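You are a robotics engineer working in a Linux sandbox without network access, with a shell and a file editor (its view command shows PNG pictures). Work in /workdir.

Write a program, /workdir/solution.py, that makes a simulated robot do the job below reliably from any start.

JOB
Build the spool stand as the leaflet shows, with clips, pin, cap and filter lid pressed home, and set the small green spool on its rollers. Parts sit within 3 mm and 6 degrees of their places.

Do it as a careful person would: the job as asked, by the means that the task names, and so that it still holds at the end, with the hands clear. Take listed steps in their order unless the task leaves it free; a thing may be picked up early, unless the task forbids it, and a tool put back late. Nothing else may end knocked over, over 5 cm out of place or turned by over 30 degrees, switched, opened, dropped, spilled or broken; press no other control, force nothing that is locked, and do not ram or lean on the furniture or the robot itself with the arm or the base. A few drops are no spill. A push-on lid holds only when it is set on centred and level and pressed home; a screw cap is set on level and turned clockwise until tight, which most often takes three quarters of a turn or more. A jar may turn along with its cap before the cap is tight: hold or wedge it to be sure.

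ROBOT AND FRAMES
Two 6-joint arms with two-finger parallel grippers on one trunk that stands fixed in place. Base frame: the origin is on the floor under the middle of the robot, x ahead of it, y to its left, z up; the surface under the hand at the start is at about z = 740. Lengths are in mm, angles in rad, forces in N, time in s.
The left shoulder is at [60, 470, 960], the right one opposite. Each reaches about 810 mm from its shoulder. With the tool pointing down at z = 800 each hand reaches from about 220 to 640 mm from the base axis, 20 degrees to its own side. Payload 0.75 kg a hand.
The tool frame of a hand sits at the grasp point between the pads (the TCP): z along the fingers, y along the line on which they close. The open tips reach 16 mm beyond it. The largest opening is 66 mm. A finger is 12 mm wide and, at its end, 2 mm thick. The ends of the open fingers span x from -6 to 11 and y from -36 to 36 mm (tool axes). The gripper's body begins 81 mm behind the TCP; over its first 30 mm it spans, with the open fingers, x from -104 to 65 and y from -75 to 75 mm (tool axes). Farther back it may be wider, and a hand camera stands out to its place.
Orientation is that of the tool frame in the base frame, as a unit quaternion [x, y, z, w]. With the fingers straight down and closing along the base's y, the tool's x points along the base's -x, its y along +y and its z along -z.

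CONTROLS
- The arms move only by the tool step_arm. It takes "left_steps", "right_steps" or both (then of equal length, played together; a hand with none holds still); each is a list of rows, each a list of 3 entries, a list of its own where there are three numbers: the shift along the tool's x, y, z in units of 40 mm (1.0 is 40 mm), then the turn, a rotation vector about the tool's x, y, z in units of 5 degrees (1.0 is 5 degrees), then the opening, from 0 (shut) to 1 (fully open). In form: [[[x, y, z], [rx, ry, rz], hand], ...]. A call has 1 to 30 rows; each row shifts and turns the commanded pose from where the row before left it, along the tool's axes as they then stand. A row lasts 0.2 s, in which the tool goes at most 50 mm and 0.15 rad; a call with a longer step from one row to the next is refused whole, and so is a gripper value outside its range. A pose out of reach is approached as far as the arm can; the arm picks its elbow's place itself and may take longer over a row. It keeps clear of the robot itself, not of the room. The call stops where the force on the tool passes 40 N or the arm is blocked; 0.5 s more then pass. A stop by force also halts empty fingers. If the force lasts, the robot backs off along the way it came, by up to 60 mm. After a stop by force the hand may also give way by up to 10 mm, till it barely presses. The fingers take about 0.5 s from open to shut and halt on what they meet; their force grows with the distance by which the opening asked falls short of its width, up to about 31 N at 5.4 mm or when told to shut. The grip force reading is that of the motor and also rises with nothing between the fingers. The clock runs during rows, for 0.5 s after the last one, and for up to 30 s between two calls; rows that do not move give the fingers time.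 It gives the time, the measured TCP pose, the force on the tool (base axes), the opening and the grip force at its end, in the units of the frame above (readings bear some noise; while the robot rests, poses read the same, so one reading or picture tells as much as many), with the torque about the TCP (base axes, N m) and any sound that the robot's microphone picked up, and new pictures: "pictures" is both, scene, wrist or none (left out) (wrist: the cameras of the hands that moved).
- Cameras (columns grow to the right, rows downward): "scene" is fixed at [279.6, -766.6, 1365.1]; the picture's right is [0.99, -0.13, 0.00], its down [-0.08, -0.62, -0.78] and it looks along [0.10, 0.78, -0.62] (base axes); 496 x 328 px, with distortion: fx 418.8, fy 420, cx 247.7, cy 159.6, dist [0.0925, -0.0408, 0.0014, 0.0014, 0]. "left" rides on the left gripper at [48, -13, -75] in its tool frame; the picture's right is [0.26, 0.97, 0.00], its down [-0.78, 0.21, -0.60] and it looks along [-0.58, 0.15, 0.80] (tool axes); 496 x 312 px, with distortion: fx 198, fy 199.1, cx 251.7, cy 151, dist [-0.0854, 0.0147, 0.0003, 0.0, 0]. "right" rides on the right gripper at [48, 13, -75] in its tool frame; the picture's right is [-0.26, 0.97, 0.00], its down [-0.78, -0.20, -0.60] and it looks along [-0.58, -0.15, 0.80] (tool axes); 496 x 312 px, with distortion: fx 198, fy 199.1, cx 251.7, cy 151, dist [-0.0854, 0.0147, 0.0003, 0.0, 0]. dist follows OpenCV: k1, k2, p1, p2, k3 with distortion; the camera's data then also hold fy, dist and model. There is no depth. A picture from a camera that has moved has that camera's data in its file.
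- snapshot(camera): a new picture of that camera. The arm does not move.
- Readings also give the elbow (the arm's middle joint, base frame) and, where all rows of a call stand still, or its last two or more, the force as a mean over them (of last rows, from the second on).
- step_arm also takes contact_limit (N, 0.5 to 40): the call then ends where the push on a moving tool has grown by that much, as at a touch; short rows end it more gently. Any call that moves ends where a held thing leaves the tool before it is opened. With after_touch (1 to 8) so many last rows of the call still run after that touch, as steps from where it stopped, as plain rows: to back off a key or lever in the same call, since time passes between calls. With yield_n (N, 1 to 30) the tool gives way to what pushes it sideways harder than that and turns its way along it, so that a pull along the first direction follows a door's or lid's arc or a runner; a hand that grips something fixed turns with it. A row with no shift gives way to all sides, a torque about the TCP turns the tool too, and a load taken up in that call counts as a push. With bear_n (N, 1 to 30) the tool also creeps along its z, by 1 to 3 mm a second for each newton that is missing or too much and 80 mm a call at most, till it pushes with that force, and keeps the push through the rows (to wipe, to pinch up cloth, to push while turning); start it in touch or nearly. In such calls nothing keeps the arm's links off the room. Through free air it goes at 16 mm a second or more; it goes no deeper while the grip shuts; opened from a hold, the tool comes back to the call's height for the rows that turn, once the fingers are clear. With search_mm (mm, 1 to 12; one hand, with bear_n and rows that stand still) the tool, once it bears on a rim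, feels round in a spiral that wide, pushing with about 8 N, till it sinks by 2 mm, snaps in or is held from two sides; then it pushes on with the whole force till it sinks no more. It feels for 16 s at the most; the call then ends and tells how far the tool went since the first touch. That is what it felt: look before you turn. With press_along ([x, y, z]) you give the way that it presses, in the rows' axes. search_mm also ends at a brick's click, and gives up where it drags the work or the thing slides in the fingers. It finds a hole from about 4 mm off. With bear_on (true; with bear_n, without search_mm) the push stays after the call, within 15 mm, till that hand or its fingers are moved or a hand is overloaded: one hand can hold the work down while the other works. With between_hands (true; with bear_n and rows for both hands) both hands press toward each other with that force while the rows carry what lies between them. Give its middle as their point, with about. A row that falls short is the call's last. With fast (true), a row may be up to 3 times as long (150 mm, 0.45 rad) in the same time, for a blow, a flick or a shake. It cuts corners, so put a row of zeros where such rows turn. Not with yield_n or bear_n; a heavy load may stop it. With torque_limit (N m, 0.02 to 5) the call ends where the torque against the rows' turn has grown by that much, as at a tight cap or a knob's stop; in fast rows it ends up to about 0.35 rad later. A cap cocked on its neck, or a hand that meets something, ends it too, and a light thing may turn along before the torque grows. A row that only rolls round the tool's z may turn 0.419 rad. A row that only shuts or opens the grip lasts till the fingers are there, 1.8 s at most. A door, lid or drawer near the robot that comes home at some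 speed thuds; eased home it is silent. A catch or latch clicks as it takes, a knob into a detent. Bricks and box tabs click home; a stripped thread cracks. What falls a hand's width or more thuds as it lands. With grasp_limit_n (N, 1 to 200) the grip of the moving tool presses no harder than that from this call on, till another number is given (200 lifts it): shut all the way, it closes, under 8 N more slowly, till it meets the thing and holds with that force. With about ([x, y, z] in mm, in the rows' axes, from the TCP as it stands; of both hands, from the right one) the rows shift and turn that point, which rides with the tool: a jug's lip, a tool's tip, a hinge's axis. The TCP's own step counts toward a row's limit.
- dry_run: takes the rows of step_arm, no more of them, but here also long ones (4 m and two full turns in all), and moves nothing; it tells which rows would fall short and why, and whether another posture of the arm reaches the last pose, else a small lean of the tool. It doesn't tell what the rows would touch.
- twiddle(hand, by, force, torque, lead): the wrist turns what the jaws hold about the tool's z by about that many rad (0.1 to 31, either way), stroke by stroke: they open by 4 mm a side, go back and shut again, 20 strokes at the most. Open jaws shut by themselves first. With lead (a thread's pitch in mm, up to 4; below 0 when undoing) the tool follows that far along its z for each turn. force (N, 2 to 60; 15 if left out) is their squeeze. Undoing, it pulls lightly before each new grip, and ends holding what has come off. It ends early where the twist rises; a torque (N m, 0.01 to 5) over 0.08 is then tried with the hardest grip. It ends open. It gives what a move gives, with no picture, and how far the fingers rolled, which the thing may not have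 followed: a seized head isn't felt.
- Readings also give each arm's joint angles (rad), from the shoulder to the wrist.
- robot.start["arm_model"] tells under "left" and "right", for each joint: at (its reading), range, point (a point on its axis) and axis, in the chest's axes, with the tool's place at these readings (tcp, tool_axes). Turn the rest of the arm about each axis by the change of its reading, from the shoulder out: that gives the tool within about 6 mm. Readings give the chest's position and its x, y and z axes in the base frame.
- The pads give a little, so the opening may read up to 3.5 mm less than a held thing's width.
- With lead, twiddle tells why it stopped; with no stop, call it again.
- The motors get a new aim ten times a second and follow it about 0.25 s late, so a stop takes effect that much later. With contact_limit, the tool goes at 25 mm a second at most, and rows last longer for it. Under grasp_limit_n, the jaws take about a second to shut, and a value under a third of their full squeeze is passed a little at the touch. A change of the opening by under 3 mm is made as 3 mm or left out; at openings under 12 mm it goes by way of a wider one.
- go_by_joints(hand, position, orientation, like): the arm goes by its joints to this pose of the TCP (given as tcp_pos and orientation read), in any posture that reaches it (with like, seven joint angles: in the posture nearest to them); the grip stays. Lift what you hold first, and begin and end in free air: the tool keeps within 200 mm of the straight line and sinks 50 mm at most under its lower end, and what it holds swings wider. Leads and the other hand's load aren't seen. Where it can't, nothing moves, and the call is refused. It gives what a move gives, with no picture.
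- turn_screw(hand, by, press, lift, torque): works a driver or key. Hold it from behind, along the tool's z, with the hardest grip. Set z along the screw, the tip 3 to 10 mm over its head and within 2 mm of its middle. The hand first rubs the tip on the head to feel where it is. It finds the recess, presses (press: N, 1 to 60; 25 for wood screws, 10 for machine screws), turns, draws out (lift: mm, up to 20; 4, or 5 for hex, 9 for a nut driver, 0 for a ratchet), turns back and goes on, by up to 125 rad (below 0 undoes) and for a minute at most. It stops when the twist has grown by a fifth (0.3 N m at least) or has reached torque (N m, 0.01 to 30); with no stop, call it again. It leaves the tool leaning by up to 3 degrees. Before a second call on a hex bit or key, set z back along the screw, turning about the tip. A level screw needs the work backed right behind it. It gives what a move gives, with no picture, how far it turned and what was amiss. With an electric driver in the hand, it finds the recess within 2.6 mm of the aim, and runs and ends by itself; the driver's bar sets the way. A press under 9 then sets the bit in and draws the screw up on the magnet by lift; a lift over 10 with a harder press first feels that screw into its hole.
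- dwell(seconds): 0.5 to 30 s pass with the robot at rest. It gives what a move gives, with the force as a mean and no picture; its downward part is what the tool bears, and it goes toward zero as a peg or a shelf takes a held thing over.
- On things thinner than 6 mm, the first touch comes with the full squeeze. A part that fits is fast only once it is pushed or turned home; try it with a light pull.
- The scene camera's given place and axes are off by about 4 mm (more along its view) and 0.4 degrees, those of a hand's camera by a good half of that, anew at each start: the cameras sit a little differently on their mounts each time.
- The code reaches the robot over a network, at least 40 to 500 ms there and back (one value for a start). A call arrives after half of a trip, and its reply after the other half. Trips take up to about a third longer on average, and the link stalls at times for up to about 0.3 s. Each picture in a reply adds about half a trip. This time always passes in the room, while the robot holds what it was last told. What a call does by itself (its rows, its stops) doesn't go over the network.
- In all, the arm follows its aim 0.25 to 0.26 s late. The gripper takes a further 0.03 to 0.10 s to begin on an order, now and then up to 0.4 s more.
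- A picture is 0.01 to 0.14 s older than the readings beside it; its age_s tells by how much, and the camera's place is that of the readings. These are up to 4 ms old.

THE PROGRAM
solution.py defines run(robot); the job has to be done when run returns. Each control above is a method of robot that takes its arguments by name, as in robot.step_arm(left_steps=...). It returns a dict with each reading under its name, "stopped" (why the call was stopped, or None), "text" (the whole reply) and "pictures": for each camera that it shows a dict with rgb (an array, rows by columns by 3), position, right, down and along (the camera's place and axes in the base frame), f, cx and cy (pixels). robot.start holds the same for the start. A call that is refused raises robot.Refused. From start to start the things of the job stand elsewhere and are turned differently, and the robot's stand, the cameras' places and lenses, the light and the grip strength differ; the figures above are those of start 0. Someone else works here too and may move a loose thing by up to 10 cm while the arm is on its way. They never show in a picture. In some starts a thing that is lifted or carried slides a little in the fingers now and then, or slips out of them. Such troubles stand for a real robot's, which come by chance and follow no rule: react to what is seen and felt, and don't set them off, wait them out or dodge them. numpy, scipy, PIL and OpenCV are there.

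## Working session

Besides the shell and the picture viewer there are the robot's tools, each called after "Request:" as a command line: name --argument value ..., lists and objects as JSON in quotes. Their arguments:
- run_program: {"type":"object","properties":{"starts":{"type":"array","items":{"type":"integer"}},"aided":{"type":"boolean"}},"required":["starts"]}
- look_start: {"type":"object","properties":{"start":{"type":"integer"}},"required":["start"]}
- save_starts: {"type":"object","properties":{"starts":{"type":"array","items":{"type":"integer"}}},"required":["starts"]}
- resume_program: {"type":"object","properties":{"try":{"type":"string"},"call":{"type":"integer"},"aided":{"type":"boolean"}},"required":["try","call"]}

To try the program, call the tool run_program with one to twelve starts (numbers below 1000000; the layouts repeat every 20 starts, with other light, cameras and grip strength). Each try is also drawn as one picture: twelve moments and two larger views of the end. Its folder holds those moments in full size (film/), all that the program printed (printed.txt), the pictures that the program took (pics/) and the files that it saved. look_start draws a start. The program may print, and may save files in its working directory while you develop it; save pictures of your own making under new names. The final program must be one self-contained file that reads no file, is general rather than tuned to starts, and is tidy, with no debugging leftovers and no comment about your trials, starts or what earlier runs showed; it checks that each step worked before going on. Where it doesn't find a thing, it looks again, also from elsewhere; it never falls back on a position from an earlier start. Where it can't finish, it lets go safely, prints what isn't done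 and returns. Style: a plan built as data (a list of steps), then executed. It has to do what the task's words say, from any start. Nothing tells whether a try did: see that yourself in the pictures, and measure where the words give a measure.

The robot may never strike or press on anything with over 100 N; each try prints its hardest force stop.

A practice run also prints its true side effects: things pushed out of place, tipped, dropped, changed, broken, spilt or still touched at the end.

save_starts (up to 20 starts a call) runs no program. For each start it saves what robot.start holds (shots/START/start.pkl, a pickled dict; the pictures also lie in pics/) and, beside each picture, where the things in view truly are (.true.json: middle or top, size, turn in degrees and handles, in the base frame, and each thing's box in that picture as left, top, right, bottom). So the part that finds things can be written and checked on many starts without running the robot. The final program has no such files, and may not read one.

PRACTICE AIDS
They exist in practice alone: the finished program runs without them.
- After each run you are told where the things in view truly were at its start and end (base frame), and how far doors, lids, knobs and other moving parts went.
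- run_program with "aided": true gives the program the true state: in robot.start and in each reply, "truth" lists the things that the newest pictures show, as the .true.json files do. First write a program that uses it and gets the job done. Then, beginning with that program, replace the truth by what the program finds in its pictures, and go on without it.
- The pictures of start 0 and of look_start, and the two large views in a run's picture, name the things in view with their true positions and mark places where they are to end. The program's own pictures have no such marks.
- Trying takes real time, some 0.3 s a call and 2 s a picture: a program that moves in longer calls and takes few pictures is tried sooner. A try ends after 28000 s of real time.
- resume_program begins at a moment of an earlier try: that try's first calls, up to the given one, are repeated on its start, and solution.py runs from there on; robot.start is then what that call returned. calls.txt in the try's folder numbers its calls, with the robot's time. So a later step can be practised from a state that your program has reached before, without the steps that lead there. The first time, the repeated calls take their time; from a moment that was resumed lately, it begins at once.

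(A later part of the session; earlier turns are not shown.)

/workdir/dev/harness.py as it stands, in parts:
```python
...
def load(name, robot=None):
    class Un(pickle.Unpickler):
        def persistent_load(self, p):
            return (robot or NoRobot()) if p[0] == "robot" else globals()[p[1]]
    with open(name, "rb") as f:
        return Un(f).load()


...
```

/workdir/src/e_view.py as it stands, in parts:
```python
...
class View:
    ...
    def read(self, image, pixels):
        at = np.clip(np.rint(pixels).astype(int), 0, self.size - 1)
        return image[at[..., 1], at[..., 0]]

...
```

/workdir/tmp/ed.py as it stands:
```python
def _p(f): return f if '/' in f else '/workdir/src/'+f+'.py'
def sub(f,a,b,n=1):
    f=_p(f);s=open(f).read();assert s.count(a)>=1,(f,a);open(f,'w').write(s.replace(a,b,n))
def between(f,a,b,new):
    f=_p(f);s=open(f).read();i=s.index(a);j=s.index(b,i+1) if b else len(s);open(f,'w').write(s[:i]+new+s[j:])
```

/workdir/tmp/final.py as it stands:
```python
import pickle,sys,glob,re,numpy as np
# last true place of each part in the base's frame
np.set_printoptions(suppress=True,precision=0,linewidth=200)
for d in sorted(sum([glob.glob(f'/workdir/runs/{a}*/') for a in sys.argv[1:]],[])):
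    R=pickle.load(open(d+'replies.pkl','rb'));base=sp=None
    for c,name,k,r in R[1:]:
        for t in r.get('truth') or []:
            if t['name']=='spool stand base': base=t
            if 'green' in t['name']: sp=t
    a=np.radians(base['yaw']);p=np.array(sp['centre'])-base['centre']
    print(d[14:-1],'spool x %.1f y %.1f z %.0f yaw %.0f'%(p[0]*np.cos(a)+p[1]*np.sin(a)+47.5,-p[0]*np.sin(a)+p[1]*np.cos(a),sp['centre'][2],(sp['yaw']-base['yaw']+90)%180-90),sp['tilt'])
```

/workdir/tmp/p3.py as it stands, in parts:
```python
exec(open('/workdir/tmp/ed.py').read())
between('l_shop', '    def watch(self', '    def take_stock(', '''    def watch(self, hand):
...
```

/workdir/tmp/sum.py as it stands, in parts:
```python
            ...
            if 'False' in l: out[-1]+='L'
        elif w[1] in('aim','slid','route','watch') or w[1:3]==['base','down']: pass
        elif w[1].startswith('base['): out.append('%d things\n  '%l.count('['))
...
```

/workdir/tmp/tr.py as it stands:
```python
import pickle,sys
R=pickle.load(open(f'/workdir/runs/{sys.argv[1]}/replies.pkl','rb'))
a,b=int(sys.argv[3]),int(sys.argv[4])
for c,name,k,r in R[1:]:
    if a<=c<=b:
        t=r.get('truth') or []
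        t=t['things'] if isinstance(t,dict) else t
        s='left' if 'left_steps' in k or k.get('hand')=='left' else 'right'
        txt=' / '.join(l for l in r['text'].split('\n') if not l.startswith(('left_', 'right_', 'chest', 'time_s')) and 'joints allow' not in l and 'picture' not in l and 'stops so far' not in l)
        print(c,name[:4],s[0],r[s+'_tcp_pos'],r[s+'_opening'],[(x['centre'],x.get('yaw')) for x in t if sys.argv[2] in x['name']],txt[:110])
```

```bash
cd /workdir && python3 - <<'E'
exec(open('tmp/ed.py').read())
sub('/workdir/tmp/sum.py',"        elif w[1] in('aim'","        elif w[1]=='back': out[-1]+='B%s/%s'%(w[3][:-2],w[5])\n        elif 'test of put' in l or 'base unseen' in l or 'is built' in l: pass\n        elif w[1] in('aim'")
E
python3 tmp/sum.py 037 | grep -vE '^\s*$|things' | sed -E 's/\([lr][0-9]+,0\/0\)//g' | cut -c1-900; python3 tmp/final.py 037
```

```text
## 037_start100
   32:cheek.tB770/0 50:cheek.ttt 64:cheek(l6,5/5).tB770/0 82:cheek(l8,10/10).tt.ttt 100:roller(l5,0/5).tB758/90 118:roller(l5,0/5).tttt 132:roller.tB758/90 151:roller.tttt 166:clip.tB756/0 184:clip.tpp 197:clip.tB756/0 214:clip.ttpp 228:clip.tB756/0 241:clip.ttppp 257:clip.tB756/0 271:clip.ttp 285:filter.tB761/0 305:filter.ttt.tt 322:wad.tB759/0 337:wad.ttt 350:lid.tB752/0 363:lid.ts.<1,0,8>tsppTp 395:pin.ttB764/0 411:pin.tsppTpp 436:pulley.tB751/0 453:pulley.ttt 466:cap..tB751/0 484:cap.tpp 497:spool?0.tB814/1 520:spool?0.?0tt 
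   !spool on the rollers, attempt 2: the part sits off its middle
   540:spool?0.?0tt
## 037_start101
   31:cheek.tB770/0 49:cheek.ttt 64:cheek(l7,10/10).tB770/0 80:cheek(l7,10/10).ttt.t.ttt 106:roller.tB758/90 123:roller.tttt 137:roller.tB758/90 155:roller.tttt 172:clip(r54,10/10*).ttB756/0 196:clip(r54,10/10*).tt.t.ttttpppp.<-5,1,-16>ttB756/0 
   !clip over an axle, attempt 2: the place cannot be reached with the part held like this
   232:clip(r51,10/10*).tpppp.<-7,-1,-16>tB756/0 
   !clip over an axle, attempt 3: the place cannot be reached with the part held like this
   253:clip(r53,10/10*).tpp 266:clip(r52,10/10*).tB756/0 285:clip(r53,10/10*).tttppp 301:clip.ttttttB756/0 342:clip.tpp 356:clip.tB756/0 373:clip.ttpp 387:filter(r24,5/5).tB761/0 401:filter(r24,5/5).tt 413:wad(r67,5/5).tB759/0 435:wad(r67,5/5).tt 447:lid(r14,5/5) 
   !lid on the pot, attempt 1: the part is not as it was
   448:lid(r14,5/5).ts 460:pin.tB764/0 479:pin.ts.tspp 499:pulley.tB751/0 517:pulley.ts 530:cap(r27,5/5).tB751/0 547:cap(r27,5/5).<-0,2,6>tppTp 567:spool?0.tB814/4 589:spool?0.?0tt
## 037_start102
   39:cheek.tB770/0 55:cheek.ttt 69:cheek(l8,10/10).tB770/0 84:cheek(l7,5/5).t.ttt 101:roller(l4,0/5).tB758/90 118:roller(l4,0/5).t.tttt 135:roller.tB758/90 156:roller.tttt 170:clip.tB756/0 188:clip.tpp 201:clip.tB756/0 221:clip.t.ttppp 239:clip.tB756/0 255:clip.tttpp 271:clip.tB756/0 286:clip.tt.tpppp.tt.ttppp 316:filter.tB761/0 331:filter.t.ttt.ttt 352:wad.tB759/0 368:wad.tt 380:lid.tB752/0 400:lid.ts.tsp 420:pin.tB764/0 440:pin.tsppTppp 466:pulley.tB751/0 484:pulley.ts 496:cap.tB751/0 511:cap.ttp 525:spool?0.tB814/2 547:spool?0.?0tt
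## 037_start103
   34:cheek(l8,5/5).tB770/0 49:cheek(l7,5/5).ttt 63:cheek.tB770/0 83:cheek.ttt 97:roller(l7,0/10).tB758/90 113:roller(l7,0/10).tttt 127:roller.tB758/90 146:roller.tttt 160:clip(r48,5/5*).tB756/0 176:clip(r45,15/15).ttpp 190:clip.tB756/0 203:clip.ttppp 218:clip.ttB756/0 239:clip.ttpp 253:clip.tttB756/0 278:clip.tpppp.ttpppp.tt.ttpp 311:filter.tB761/0 327:filter.ttt.ttt 345:wad(r67,5/5).tB759/0 360:wad(r66,5/5).ttt 374:lid(r13,5/5).tB752/0 390:lid(r13,5/5).ts 402:pin(r52,5/5).ttB764/0 424:pin(r52,5/5).tspp 438:pulley.tB751/0 458:pulley.ts.ttt 477:cap(r29,10/10).tB751/0 492:cap(r29,5/5).tp 505:spool(l7,5/5)?0.tB814/2 525:spool(l7,5/5)?0.<2,9,1>ttt?0.<3,12,1>?0tt
## 037_start108
   45:cheek(l7,5/5).tB770/0 60:cheek(l7,5/5).ttt 75:cheek(l8,5/5).tB770/0 92:cheek(l10,15/15).tttt.ttt 113:roller(l10,0/10).tB758/90 132:roller(l10,0/15).t.tttt 149:roller.tB758/90 164:roller.tttt 178:clip(r52,10/10*).ttB756/0 198:clip(r52,10/10*).tppp 213:clip(r52,10/10*).tB756/0 230:clip(r52,10/10*).tppp 245:clip.tB756/0 259:clip.ttpp 273:clip.ttB756/0 289:clip.tttpp 304:filter(r25,5/5).tB761/0 317:filter(r25,5/5).t.t.ttt 336:wad(r68,5/5).tB759/0 351:wad(r68,5/5).ttt 365:lid(r14,5/5).tB752/0 383:lid(r14,5/5).tp 395:pin(r51,5/5).ttttB764/0 419:pin(r52,5/5).tstt.tspp 441:pulley.tB751/0 458:pulley.ts.ttt 479:cap(r29,5/5).tB751/0 496:cap(r28,5/5)..<-0,1,6>tpp 510:spool(l7,10/10)?0.tB814/1 533:spool(l7,10/10)?0.<1,4,1>?0tt
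## 037_start96
   32:cheek(l8,10/10).tB770/0 49:cheek(l8,10/10).ttt 63:cheek.tB770/0 79:cheek.tttt 94:roller(l9,0/10).tB758/90 112:roller(l9,0/10).tttt 126:roller 
   !136 forget roller [385.5 186.6 843.3]
  B759/90 
   !roller in its notches, attempt 1: the part is not in the fingers
   139:roller.ttttt!tttt.<-1,-1,17>.<1,-8,26>.<1,-8,26>tttttt 170:clip(r50,20/20).ttB756/0 188:clip(r49,5/5*).ttpp 203:clip.tB756/0 217:clip.tp 229:clip.tB756/0 245:clip.ttpp 259:clip.tB756/0 272:clip.tpppp.ttpp 293:filter(r26,5/5).tB761/0 307:filter(r26,5/5).tt 320:wad(r69,5/5).tB759/0 338:wad(r69,5/5).ttt 351:lid(r15,5/5).tB752/0 366:lid(r16,5/5).tspp 380:pin(r57,10/10).tB764/0 397:pin(r57,10/10).tsppTppppp 423:pulley(r62,5/5).tB751/0 443:pulley(r62,5/5).ttt 456:cap(r32,10/10).<-5,1,-2>tB751/0 470:cap(r32,10/10).tppTpp 492:spool(l8,5/5)?0.tB814/1 511:spool(l8,5/5)?0.tt
037_start100 spool x -0.5 y 0.3 z 851 yaw 0 2
037_start101 spool x 1.7 y 1.3 z 852 yaw 4 7
037_start102 spool x 0.1 y 1.6 z 851 yaw 0 2
037_start103 spool x 1.0 y -0.4 z 851 yaw 0 3
037_start108 spool x -0.3 y 2.0 z 851 yaw 1 1
037_start96 spool x 0.1 y 2.4 z 851 yaw 0 0
```

```bash
cd /workdir && python3 tmp/tr.py 037_start96 roller 128 139 | cut -c1-230; grep -vE '^\s*$' runs/037_start96/printed.txt | sed -n '/^139 ==/,/^170/p' | cut -c1-120; grep -vE '^\s*$' runs/037_start101/printed.txt | tail -12 | cut -c1-120;  grep -vE '^\s*$' runs/037_start96/printed.txt | tail -9 | cut -c1-120
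```

```text
128 step l [400.9, 270.8, 760.0] 43.7 [([409.0, 276.0, 758.0], -74.0), ([414.0, -22.0, 780.0], 158.0)] 
129 step l [403.3, 273.4, 766.6] 43.7 [([409.0, 276.0, 758.0], -74.0), ([414.0, -22.0, 780.0], 158.0)] 
130 step l [404.7, 273.6, 766.2] 43.7 [([409.0, 276.0, 758.0], -74.0), ([414.0, -22.0, 780.0], 158.0)] 
131 step l [405.6, 272.5, 766.4] 20.7 [([409.0, 276.0, 758.0], -74.0), ([414.0, -22.0, 780.0], 158.0)] 
132 step l [405.5, 272.9, 795.8] 20.7 [([409.0, 276.0, 787.0], -74.0), ([414.0, -22.0, 780.0], 158.0)] 
133 step l [382.6, 181.2, 849.3] 0.0 [([407.0, 288.0, 759.0], -103.0), ([414.0, -22.0, 780.0], 158.0)] stopped in row 5 (left hand): the held thing left the tool; the commanded pose is now the measured one
134 step l [382.7, 180.9, 849.4] 0.0 [([407.0, 288.0, 759.0], -103.0), ([414.0, -22.0, 780.0], 158.0)] 
135 step l [382.9, 180.9, 849.6] 34.0 [([407.0, 288.0, 759.0], -103.0), ([414.0, -22.0, 780.0], 158.0)] 
136 step l [384.4, 180.0, 897.1] 34.0 [([407.0, 288.0, 759.0], -103.0), ([414.0, -22.0, 780.0], 158.0)] 
137 step l [385.5, 179.3, 897.5] 34.0 [([407.0, 288.0, 759.0], -103.0), ([414.0, -22.0, 780.0], 158.0)] 
138 go_b l [385.0, 179.8, 897.3] 34.0 [([407.0, 288.0, 759.0], -103.0), ([414.0, -22.0, 780.0], 158.0)] 
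139 step l [322.0, 213.3, 873.9] 34.0 [([407.0, 288.0, 759.0], -103.0), ([414.0, -22.0, 780.0], 158.0)] 
139 == roller in its notches left price 6 lean 0/0
140 hover True 0.77 [0.3 -0.1 -0.5 | -0.1 -0.3 -0.2]
141 around True 0.64 [-2.5 -2.7 -0.6 | -0.2 0.2 0.2]
143 shut 20.5 32.8 True 0.68 [-1.2 -0.6 -0.4 | -0.0 0.6 0.1]
145 seat 1.00 [-2.0 0.8 58.9 | 0.0 0.6 0.1]
145 load 0.67 [-1.1 0.8 0.6 | -0.1 -0.8 -0.2]
146 seat 1.00 [-0.9 -0.5 36.6 | -0.2 0.1 0.2]
147 try 27.5 [1.1 -0.1 25.5 | 0.4 -0.3 -0.1] [-1.7  3.2  2.3] 
148 try 19.5 [0.7 -1.2 19.5 | 0.0 -0.5 -0.2] [-0.1 -2.8  5. ] 
149 try 19.5 [0.3 0.1 14.8 | 0.4 -0.1 -0.2] [-3.6  5.3  4.4] 
150 try 11.0 [0.9 -0.9 8.0 | 0.0 -0.3 0.1] [-2.6  2.9  5.5] 
151 try 2.5 [0.8 -2.1 7.5 | -0.1 -0.2 -0.0] [-1.3  2.3 12.2] 
152 seat 1.00 [-0.8 -0.0 58.0 | 0.4 0.2 -0.4]
152 load 0.00 [-1.1 0.8 0.7 | -0.1 -0.8 -0.3]
153 seat 1.00 [0.5 -1.8 39.4 | 0.0 -0.0 0.2]
154 try 27.5 [-0.4 0.2 26.3 | 0.3 0.0 0.3] [ 0.7 -2.9  3.4] 
155 try 20.0 [0.2 0.0 16.6 | 0.3 -0.0 0.2] [ 0.9 -2.4  2.3] 
156 try 11.3 [1.0 -0.6 9.9 | 0.0 -0.2 0.1] [ 0.3 -2.8  5.1] 
157 try 2.5 [1.1 -1.5 7.4 | -0.3 -0.4 0.1] [ 1.4 -2.4 11.6] 
158 seat 1.00 [0.3 0.7 62.1 | 0.0 0.0 0.1]
158 load 0.54 [-1.1 0.9 -1.2 | 0.7 17.4 0.2]
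159 seat 1.00 [-2.1 0.7 62.1 | 0.1 -0.4 -0.2]
159 load 0.87 [1.0 0.3 -7.8 | 0.5 26.5 -0.0]
160 seat 1.00 [0.9 -0.2 64.5 | -0.1 -0.0 -0.2]
160 load 0.82 [1.0 0.2 -7.8 | 0.5 26.5 0.0]
161 seat 1.00 [0.7 1.8 38.0 | -0.0 0.4 0.0]
162 try 27.5 [1.5 1.2 28.4 | 0.1 -0.1 -0.1] [ 1.9 -2.   5.8] 
163 try 27.5 [0.9 2.5 23.5 | 0.2 -0.4 -0.3] [ 2.3 -1.9  6. ] 
164 try 18.2 [0.3 1.9 16.0 | 0.1 0.1 -0.1] [-6.6  6.7  4.5] 
165 try 10.3 [0.6 1.2 10.1 | -0.2 0.1 0.1] [-0.1  1.5  5.4] 
166 try 2.5 [1.1 0.4 4.6 | -0.3 -0.0 0.1] [-3.2  5.5  6.9] 
167 try 2.5 [0.5 1.2 2.3 | -0.2 -0.1 -0.0] [ 2.8 -5.4  6.6] 
170 left True 0.91 [0.3 -0.3 -0.9 | 0.1 -0.0 -0.1] 
591 around True 1.00 [-1.9 3.6 -3.5 | -0.0 0.2 0.3]
593 shut 44.7 24.2 True 0.97 [-0.4 -0.4 -0.2 | 0.0 0.6 -0.1]
595 base unseen 0.00
596 watch True -14 0.85 
597 seat 0.00 [0.6 0.3 52.2 | 1.1 -0.4 -0.4]
597 load 0.97 [-0.3 -0.3 0.5 | 0.0 0.1 0.1]
598 seat 0.00 [0.7 3.3 21.8 | 0.1 0.2 0.1]
603 try 18.5 [1.2 -1.3 17.3 | -0.3 -0.2 0.0] [ 1.3 -0.4  0.2] 
605 try 2.5 [0.8 -1.3 1.6 | -0.3 -0.1 0.1] [ 0.8 -0.1  1. ] 
608 left True 0.94 [-0.3 0.4 2.6 | -2.4 -5.0 4.2] 
The spool stand is built and the spool is on its rollers.
.
520 watch True -28 0.91 
521 seat 0.00 [-1.1 0.5 52.2 | 0.8 0.1 -0.1]
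521 load 0.99 [0.6 -0.2 0.3 | -0.2 0.2 -0.1]
522 seat 0.97 [0.7 0.4 25.8 | 0.3 0.2 0.3]
525 try 18.5 [-1.3 0.1 15.8 | 0.1 0.2 0.1] [ 14.  -22.   -1.8] 
528 try 2.5 [-0.3 1.6 -1.3 | 0.2 0.0 -0.0] [  8.7 -14.7   7.4] 
531 left True 0.93 [-1.8 1.3 -0.1 | -0.3 0.2 0.1] 
The spool stand is built and the spool is on its rollers.
.
```

```bash
cd /workdir && cat > tmp/slips.py <<'E'
import pickle,sys,glob,re,numpy as np
from scipy.spatial.transform import Rotation as Ro
np.set_printoptions(suppress=True,precision=0,linewidth=200)
KEY={'cheek':'cheek','roller':'roller','clip':'clip','filter':'pot','wad':'wad','lid':'lid','pin':'pulley pin','pulley':'guide','cap':'cap','spool':'green'}
n=0;tot=0
for d in sorted(sum([glob.glob(f'/workdir/runs/{a}*/') for a in sys.argv[1:]],[])):
    try:R=pickle.load(open(d+'replies.pkl','rb'))
    except: continue
    rep={c:r for c,n_,k,r in R[1:]};out=[];c0=None;n+=1
    for l in open(d+'printed.txt'):
        w=l.split()
        if len(w)<2: continue
        if w[1]=='==': cur=w[2];side=w[-5];c0=None
        elif w[1]=='shut': c0=int(w[0])
        elif c0 and w[1] in('try','forget'):
            tot+=1;prev=None
            for c in range(c0,int(w[0])+(w[1]=='forget')):
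                r=rep[c];T=[t for t in r.get('truth') or [] if KEY[cur] in t['name']]
                if 'left the tool' in r['text']: out.append(f'{cur}@{c-c0} OUT');break
                if not T: continue
                p=np.array(r[side+'_tcp_pos']);t=min(T,key=lambda t:np.linalg.norm(p-t['centre']))
                v=np.r_[Ro.from_quat(r[side+'_orientation']).inv().apply(t['centre']-p)]
                if prev is not None and np.linalg.norm((v-prev[0])[[0,2]])>3.2 and np.linalg.norm(v-prev[0])<50: out.append(f'{cur}@{c-c0}{v-prev[0]}t{t["tilt"]-prev[1]}')
                prev=v,t['tilt']
            c0=None
    if out: print(d[14:-1],' '.join(out))
print(n,'runs',tot,'carries')
E
python3 tmp/slips.py 030 032 035 036 037
```

```text
030_start22 cheek@2[ 8. -9. -2.]t1 cheek@2[ 5. -6.  1.]t0 roller@2[-12.  -0.  -0.]t-1 roller@2[-6. -7. -1.]t1 clip@2[ 6. -5. -2.]t-1 clip@2[-5. -2. -1.]t-1 clip@2[ 6. -4. -1.]t0 clip@2[-3. -5. -2.]t1 pulley@2[-5. -2. -0.]t0 spool@2[ 7. -6.  4.]t1
030_start29 cheek@2[ 4. -4.  0.]t2 roller@2[-5. -0.  0.]t-1 clip@2[4. 2. 1.]t-1 clip@4[3. 3. 2.]t-30 spool@2[ 5. -4.  0.]t-1
030_start32 roller@2[-3.  2.  0.]t0
030_start33 cheek@2[ 2.  8. -3.]t0 roller@2[11. -5. -1.]t-1 roller@2[ 9.  4. -1.]t1 clip@2[-5. -0.  0.]t1 clip@2[10.  5.  0.]t0 clip@2[-5. -2.  0.]t-1 pin@3[-4. -4. 46.]t0 pin@3[-1. -3. 45.]t0
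030_start34 cheek@2[1. 1. 6.]t1 clip@2[6. 4. 1.]t1 clip@2[6. 4. 1.]t1 clip@2[5. 5. 0.]t-1 pulley@2[ 4. -6.  1.]t1 spool@2[ 3.  2. -3.]t1
030_start35 cheek@2[-5. -6.  1.]t0 roller@2[-7.  8. -0.]t-1 roller@2[-8. -4. -1.]t0 clip@2[-11.   3.   1.]t1 clip@2[17.  5.  0.]t1 clip@2[-12.  -0.   2.]t1 lid@2[-4.  5.  2.]t0 pulley@2[14. -3.  0.]t0 cap@2[-3.  5.  1.]t1
032_start36 roller@2[ 5. -3. -1.]t-1 roller@2[ 5. -4. -2.]t-1 spool@2[ 1.  2. -4.]t1
032_start37 clip@3[ 2.  4. 47.]t0 spool@8[ 3. -1.  1.]t-1 spool@9[-6.  3. -2.]t0 spool@13[ 3. -1.  0.]t-4
032_start38 spool@9[ 2.  4. -3.]t5 spool@10[-3. -1.  2.]t-1 spool@11[ 2.  2. -2.]t0 spool@18[ 3.  1. -2.]t1
032_start39 cheek@2[  6. -10.  -2.]t1 cheek@2[ 4. -7.  0.]t1 roller@2[-9.  2. -1.]t0 roller@2[-8. -6. -1.]t-1 clip@2[ 6. -1.  0.]t-1 clip@2[ 5. -2.  1.]t1 clip@2[4. 4. 6.]t-1
032_start40 clip@2[ 9.  3. -0.]t0 clip@2[ 7.  3. -1.]t1
032_start41 cheek@2[  1. -12.   4.]t1 cheek@2[ 6. -9.  5.]t0 roller@2[-11.   1.   2.]t0 roller@2[-9. -5.  3.]t0 clip@2[-6. -3. -1.]t0 clip@2[-6. -3. -1.]t0 clip@2[-4. -3. -1.]t-1 spool@2[ -2. -15.   3.]t0
032_start43 clip@2[-4.  2.  4.]t0 clip@2[9. 6. 1.]t0 clip@2[-4. -0.  3.]t0 spool@2[-3. -1. -1.]t0
032_start44 cheek@2[-10.  -1.   2.]t1 cheek@2[11. -2.  3.]t0 roller@1 OUT roller@2[ 0. -1.  3.]t-1 clip@2[ 2. -5.  3.]t1 clip@2[-12.   6.   0.]t0 clip@2[ 4. -3.  0.]t1 cap@2[ 3. -4.  1.]t1 spool@2[-4. -1. 11.]t13
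032_start46 clip@2[ 2.  2. -3.]t-1 pulley@2[-1.  3. -4.]t-1
032_start47 cheek@2[  4. -10.  -2.]t0 roller@2[-12.   6.  -1.]t-1 roller@2[-7. -7.  1.]t1 clip@2[-0.  6.  4.]t1 clip@2[-1.  4.  3.]t2 clip@2[ 2. -2.  4.]t3 wad@2[-2.  0.  3.]t1 lid@2[-3.  0.  3.]t0
035_start60 clip@2[ 9.  2. -1.]t0 clip@2[ 8.  2. -0.]t1 clip@2[-3. -1. -0.]t0
035_start61 cheek@2[ -3. -12.   3.]t0 cheek@2[ 2. -8.  5.]t0 roller@2[-11.   5.   3.]t0 roller@2[-10.  -1.   3.]t0 clip@2[11. -9. -7.]t1 spool@2[ -5. -13.   3.]t0
035_start62 cheek@2[  9. -10.  -3.]t1 cheek@2[ 6. -7.  0.]t0 roller@2[-11.  -0.  -1.]t-1 roller@2[ -7. -10.  -1.]t1 clip@2[ 5. -4. -2.]t2 clip@2[ 6. -5. -2.]t1 clip@2[ 6. -3. -2.]t1 clip@2[ 7. -4. -3.]t0 spool@2[ 12. -12.  -3.]t0
035_start63 cheek@1[-5. -1.  7.]t13 cheek@3[ 3.  4. -1.]t-14 roller@2[-3.  2. -1.]t-1 clip@2[-3.  2.  2.]t0 clip@2[-4.  1.  2.]t1 clip@2[10.  6. -0.]t1 clip@2[9. 6. 1.]t0 lid@2[-3.  2.  3.]t1 spool@2[-3. -1. -1.]t0
035_start64 cheek@2[-10.  -3.   3.]t1 cheek@2[-13.  -2.  -0.]t0 roller@2[ 4. -3.  3.]t-1 roller@2[  3. -18.   2.]t1 clip@2[-13.   4.   2.]t-1 clip@2[ 4. -3.  0.]t-1 clip@2[ 4. -3.  0.]t0 clip@2[ 5. -4.  1.]t1
035_start65 cheek@2[ 6. -6.  0.]t0 cheek@2[ 6. -5.  3.]t0 roller@2[-7. -2.  0.]t-1 roller@2[-6. -6.  2.]t1 clip@2[12. -3. -1.]t0 spool@2[  8. -10.  -0.]t0
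035_start66 clip@2[ 2.  1. -4.]t1
035_start67 cheek@2[ 7. 12. -5.]t0 roller@2[-11.   6.  -2.]t-1 roller@2[-8. -7. -1.]t0 clip@2[0. 6. 4.]t0 clip@2[-1.  5.  3.]t1 clip@2[-3.  4.  4.]t0
035_start68 cheek@2[6. 1. 6.]t0 cheek@2[ 4. -2. -0.]t0 clip@2[-3.  1.  1.]t1 clip@2[-3.  1.  1.]t0 clip@2[ 8.  3. -0.]t1 pin@2[ 5. -4.  0.]t1 spool@2[ 9. -2.  8.]t0
035_start69 cheek@2[ 4. -4. -1.]t1 roller@2[-4.  1. -0.]t-1 clip@2[3. 2. 1.]t1 spool@2[ 5. -4. -1.]t0
035_start70 clip@2[5. 3. 1.]t1 clip@2[ 5.  3. -0.]t0 spool@2[ 3. -0. -1.]t0
036_start72 roller@2[-4.  3.  3.]t-1 clip@2[4. 3. 1.]t0 spool@2[ 1. -5.  3.]t0
036_start73 cheek@2[ 1.  8. -4.]t0 roller@2[11. -6. -1.]t-1 roller@2[10.  5. -3.]t0 clip@2[10.  6.  0.]t1 clip@2[ 9.  7. -1.]t1 lid@2[-4.  2. -0.]t1
036_start74 roller@2[ 2. -2. -2.]t0 clip@2[ 5.  4. -0.]t-1 clip@2[ 6.  5. -1.]t1 clip@2[5. 4. 0.]t1 clip@2[3. 5. 1.]t0
036_start75 cheek@2[-4. -5.  1.]t1 roller@2[-7.  8. -1.]t0 roller@2[-11.  -2.  -0.]t0 clip@2[-10.   3.   1.]t0 clip@2[-11.   0.   2.]t1 clip@2[17.  4. -0.]t1 pulley@2[14. -4.  0.]t1 spool@6[ 3. -0.  6.]t-1
036_start76 cheek@2[ 3.  3. -3.]t0 roller@2[ 6. -3. -0.]t-1 roller@2[ 4.  1. -2.]t0 spool@2[ 3.  5. -3.]t0 spool@2[ 4.  6. -2.]t1
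036_start77 cheek@2[-5.  0. -1.]t-1
036_start78 pulley@3[-1. -2. 43.]t0
036_start79 cheek@2[ 7. -6.  0.]t0 roller@2[-8.  0. -2.]t0 roller@2[ -9. -10.  -2.]t1 clip@2[ 5. -1. -0.]t0 clip@2[ 6. -1.  1.]t1 clip@2[ 4. -0. -0.]t0 clip@2[6. 2. 1.]t0
036_start85 cheek@2[ 5. -6.  0.]t2 cheek@2[ 7. -5.  0.]t0 roller@2[-6. -3.  0.]t-1 roller@2[-8. -8.  2.]t2 spool@2[  9. -10.   0.]t-1
036_start87 cheek@2[  4. -11.  -2.]t1 cheek@2[-4. -8. -1.]t0 roller@2[-11.   6.  -2.]t-1 roller@2[-7. -6. -1.]t1 clip@2[ 3. -1.  2.]t1 clip@2[-2.  5.  3.]t2 clip@2[-2.  5.  3.]t1 clip@2[-3.  6.  4.]t-1 wad@2[-2. -1.  3.]t0 lid@2[-4. -0.  3.]t-1 cap@2[-3. -2.  3.]t1 spool@2[  3. -10.  -1.]t1
036_start88 cheek@2[ 5.  1. -1.]t0 cheek@2[ 4. -3. -0.]t-1 clip@2[ 8.  2. -0.]t0
036_start90 clip@2[6. 3. 0.]t0 clip@2[5. 3. 0.]t1 clip@2[ 4.  3. -0.]t1
037_start100 clip@2[ 9.  3. -1.]t1 clip@3[-9. -3.  0.]t1 clip@2[9. 3. 0.]t1 clip@2[ 7.  3. -1.]t1 clip@3[-7. -4. -0.]t1 clip@2[ 8.  4. -0.]t0 clip@2[-4. -1.  1.]t1 clip@3[4. 1. 0.]t-1
037_start101 cheek@2[ -4. -12.   4.]t0 cheek@3[ 3. 12. -3.]t0 cheek@2[ -3. -12.   4.]t0 cheek@2[ 3. -9.  4.]t0 cheek@3[-2.  9. -3.]t0 cheek@2[  2. -10.   4.]t0 roller@2[-11.   5.   1.]t-1 roller@3[11. -5. -1.]t2 roller@2[-11.   5.   2.]t-1 roller@2[-11.  -2.   2.]t0 roller@3[11.  1. -3.]t1 roller@2[-10.  -1.   2.]t0 clip@2[ 3. -3. -1.]t0 clip@3[-3.  0.  2.]t2 clip@2[-5. -2.  0.]t1 clip@3[ 6.  2. -0.]t-1 clip@2[-7. -1. -1.]t-1 spool@2[ -6. -14.   2.]t0 spool@5[ 6. 13. -2.]t1 spool@2[ -5. -13.   2.]t0
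037_start102 cheek@2[ 10. -10.  -2.]t3 cheek@3[-10.  10.   2.]t-2 cheek@2[  9. -10.  -2.]t1 cheek@2[ 6. -7.  0.]t1 cheek@3[-6.  7. -1.]t1 roller@2[-11.  -0.  -1.]t0 roller@3[12. -1.  1.]t1 roller@2[-10.   1.  -1.]t-1 roller@2[-7. -9. -1.]t0 roller@3[ 7. 10.  2.]t-1 roller@2[-7. -8. -1.]t1 clip@2[ 5. -4. -1.]t-1 clip@3[-5.  4.  1.]t0 clip@2[ 4. -4. -1.]t1 clip@2[ 6. -4. -3.]t1 clip@3[-6.  4.  3.]t1 clip@2[ 6. -4. -3.]t1 clip@2[ 6. -3. -2.]t2 clip@3[-6.  5.  3.]t-1 clip@2[ 5. -3. -2.]t0 clip@2[ 5. -3. -2.]t1 clip@3[-6.  5.  3.]t-2 clip@2[ 6. -4. -3.]t0 spool@2[ 12. -12.  -2.]t0 spool@5[-12.  11.   2.]t1 spool@2[ 11. -12.  -2.]t0
037_start103 roller@2[-3.  2. -2.]t-1 clip@2[-4.  1.  4.]t1 clip@3[ 4. -1. -2.]t1 clip@2[ 8.  5. -5.]t1 clip@2[7. 7. 1.]t1 clip@3[-6. -7. -1.]t0 clip@2[8. 6. 2.]t1 clip@2[7. 7. 1.]t0 clip@3[-7. -7. -1.]t-1 clip@2[7. 7. 0.]t0 lid@3[ 3. -2. -2.]t0 lid@2[-3.  1.  2.]t1 spool@2[-3. -1. -1.]t0 spool@5[3. 1. 2.]t0 spool@2[-2. -2.  7.]t-1
037_start108 cheek@2[4. 1. 1.]t0 cheek@3[-5. -1. -0.]t1 cheek@2[4. 1. 0.]t1 cheek@2[ 4. -1.  3.]t1 cheek@3[-5.  1. -1.]t-1 cheek@2[ 5. -2.  7.]t1 clip@2[8. 3. 1.]t1 clip@3[-8. -2. -0.]t0 clip@2[7. 3. 0.]t0 spool@2[ 8. -2.  1.]t0 spool@11[-8.  2. -1.]t0 spool@2[ 9. -3.  7.]t1
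037_start96 cheek@2[ 3.  4. -1.]t1 cheek@2[ 3.  3. -4.]t1 cheek@3[-2. -3.  3.]t-1 cheek@2[ 4.  3. -3.]t0 roller@2[ 6. -3. -0.]t0 roller@3[-6.  4.  0.]t1 roller@2[ 6. -4. -1.]t-1 roller@2 OUT roller@2[ 5.  1. -2.]t0 spool@2[ 4.  6. -2.]t0 spool@5[-4. -6.  2.]t0 spool@2[ 4.  6. -2.]t0
46 runs 770 carries
```

```bash
cd /workdir && ./build.sh && wc -l src/* solution.py && cat build.sh && ls
```

```text
2197 solution.py
    81 src/a_head.py
    33 src/b_colour.py
   162 src/c_solid.py
    50 src/d_shapes.py
   222 src/e_view.py
    60 src/f_arm.py
   116 src/g_belief.py
   181 src/h_hand.py
   243 src/i_sight.py
    62 src/j_ground.py
   111 src/k_plan.py
   303 src/l_shop.py
   369 src/m_fit.py
    49 src/z_main.py
  2197 solution.py
  4239 total
#!/bin/bash
# build.sh [experiment.py | final]
cd /workdir
if [ "$1" = final ]; then cat src/[a-z]*.py | grep -v '# dev$' > solution.py
else cat src/[a-y]*.py dev/harness.py src/z_main.py $1 > solution.py; fi
python3 -c "import ast;ast.parse(open('solution.py').read())" && wc -l solution.py
build.sh
dev
dev_base.py
dev_draw.py
dev_kin.py
dev_plot.py
dev_vis.py
old
pics
runs
shots
solution.py
src
start0
tmp
tools_montage.py
```

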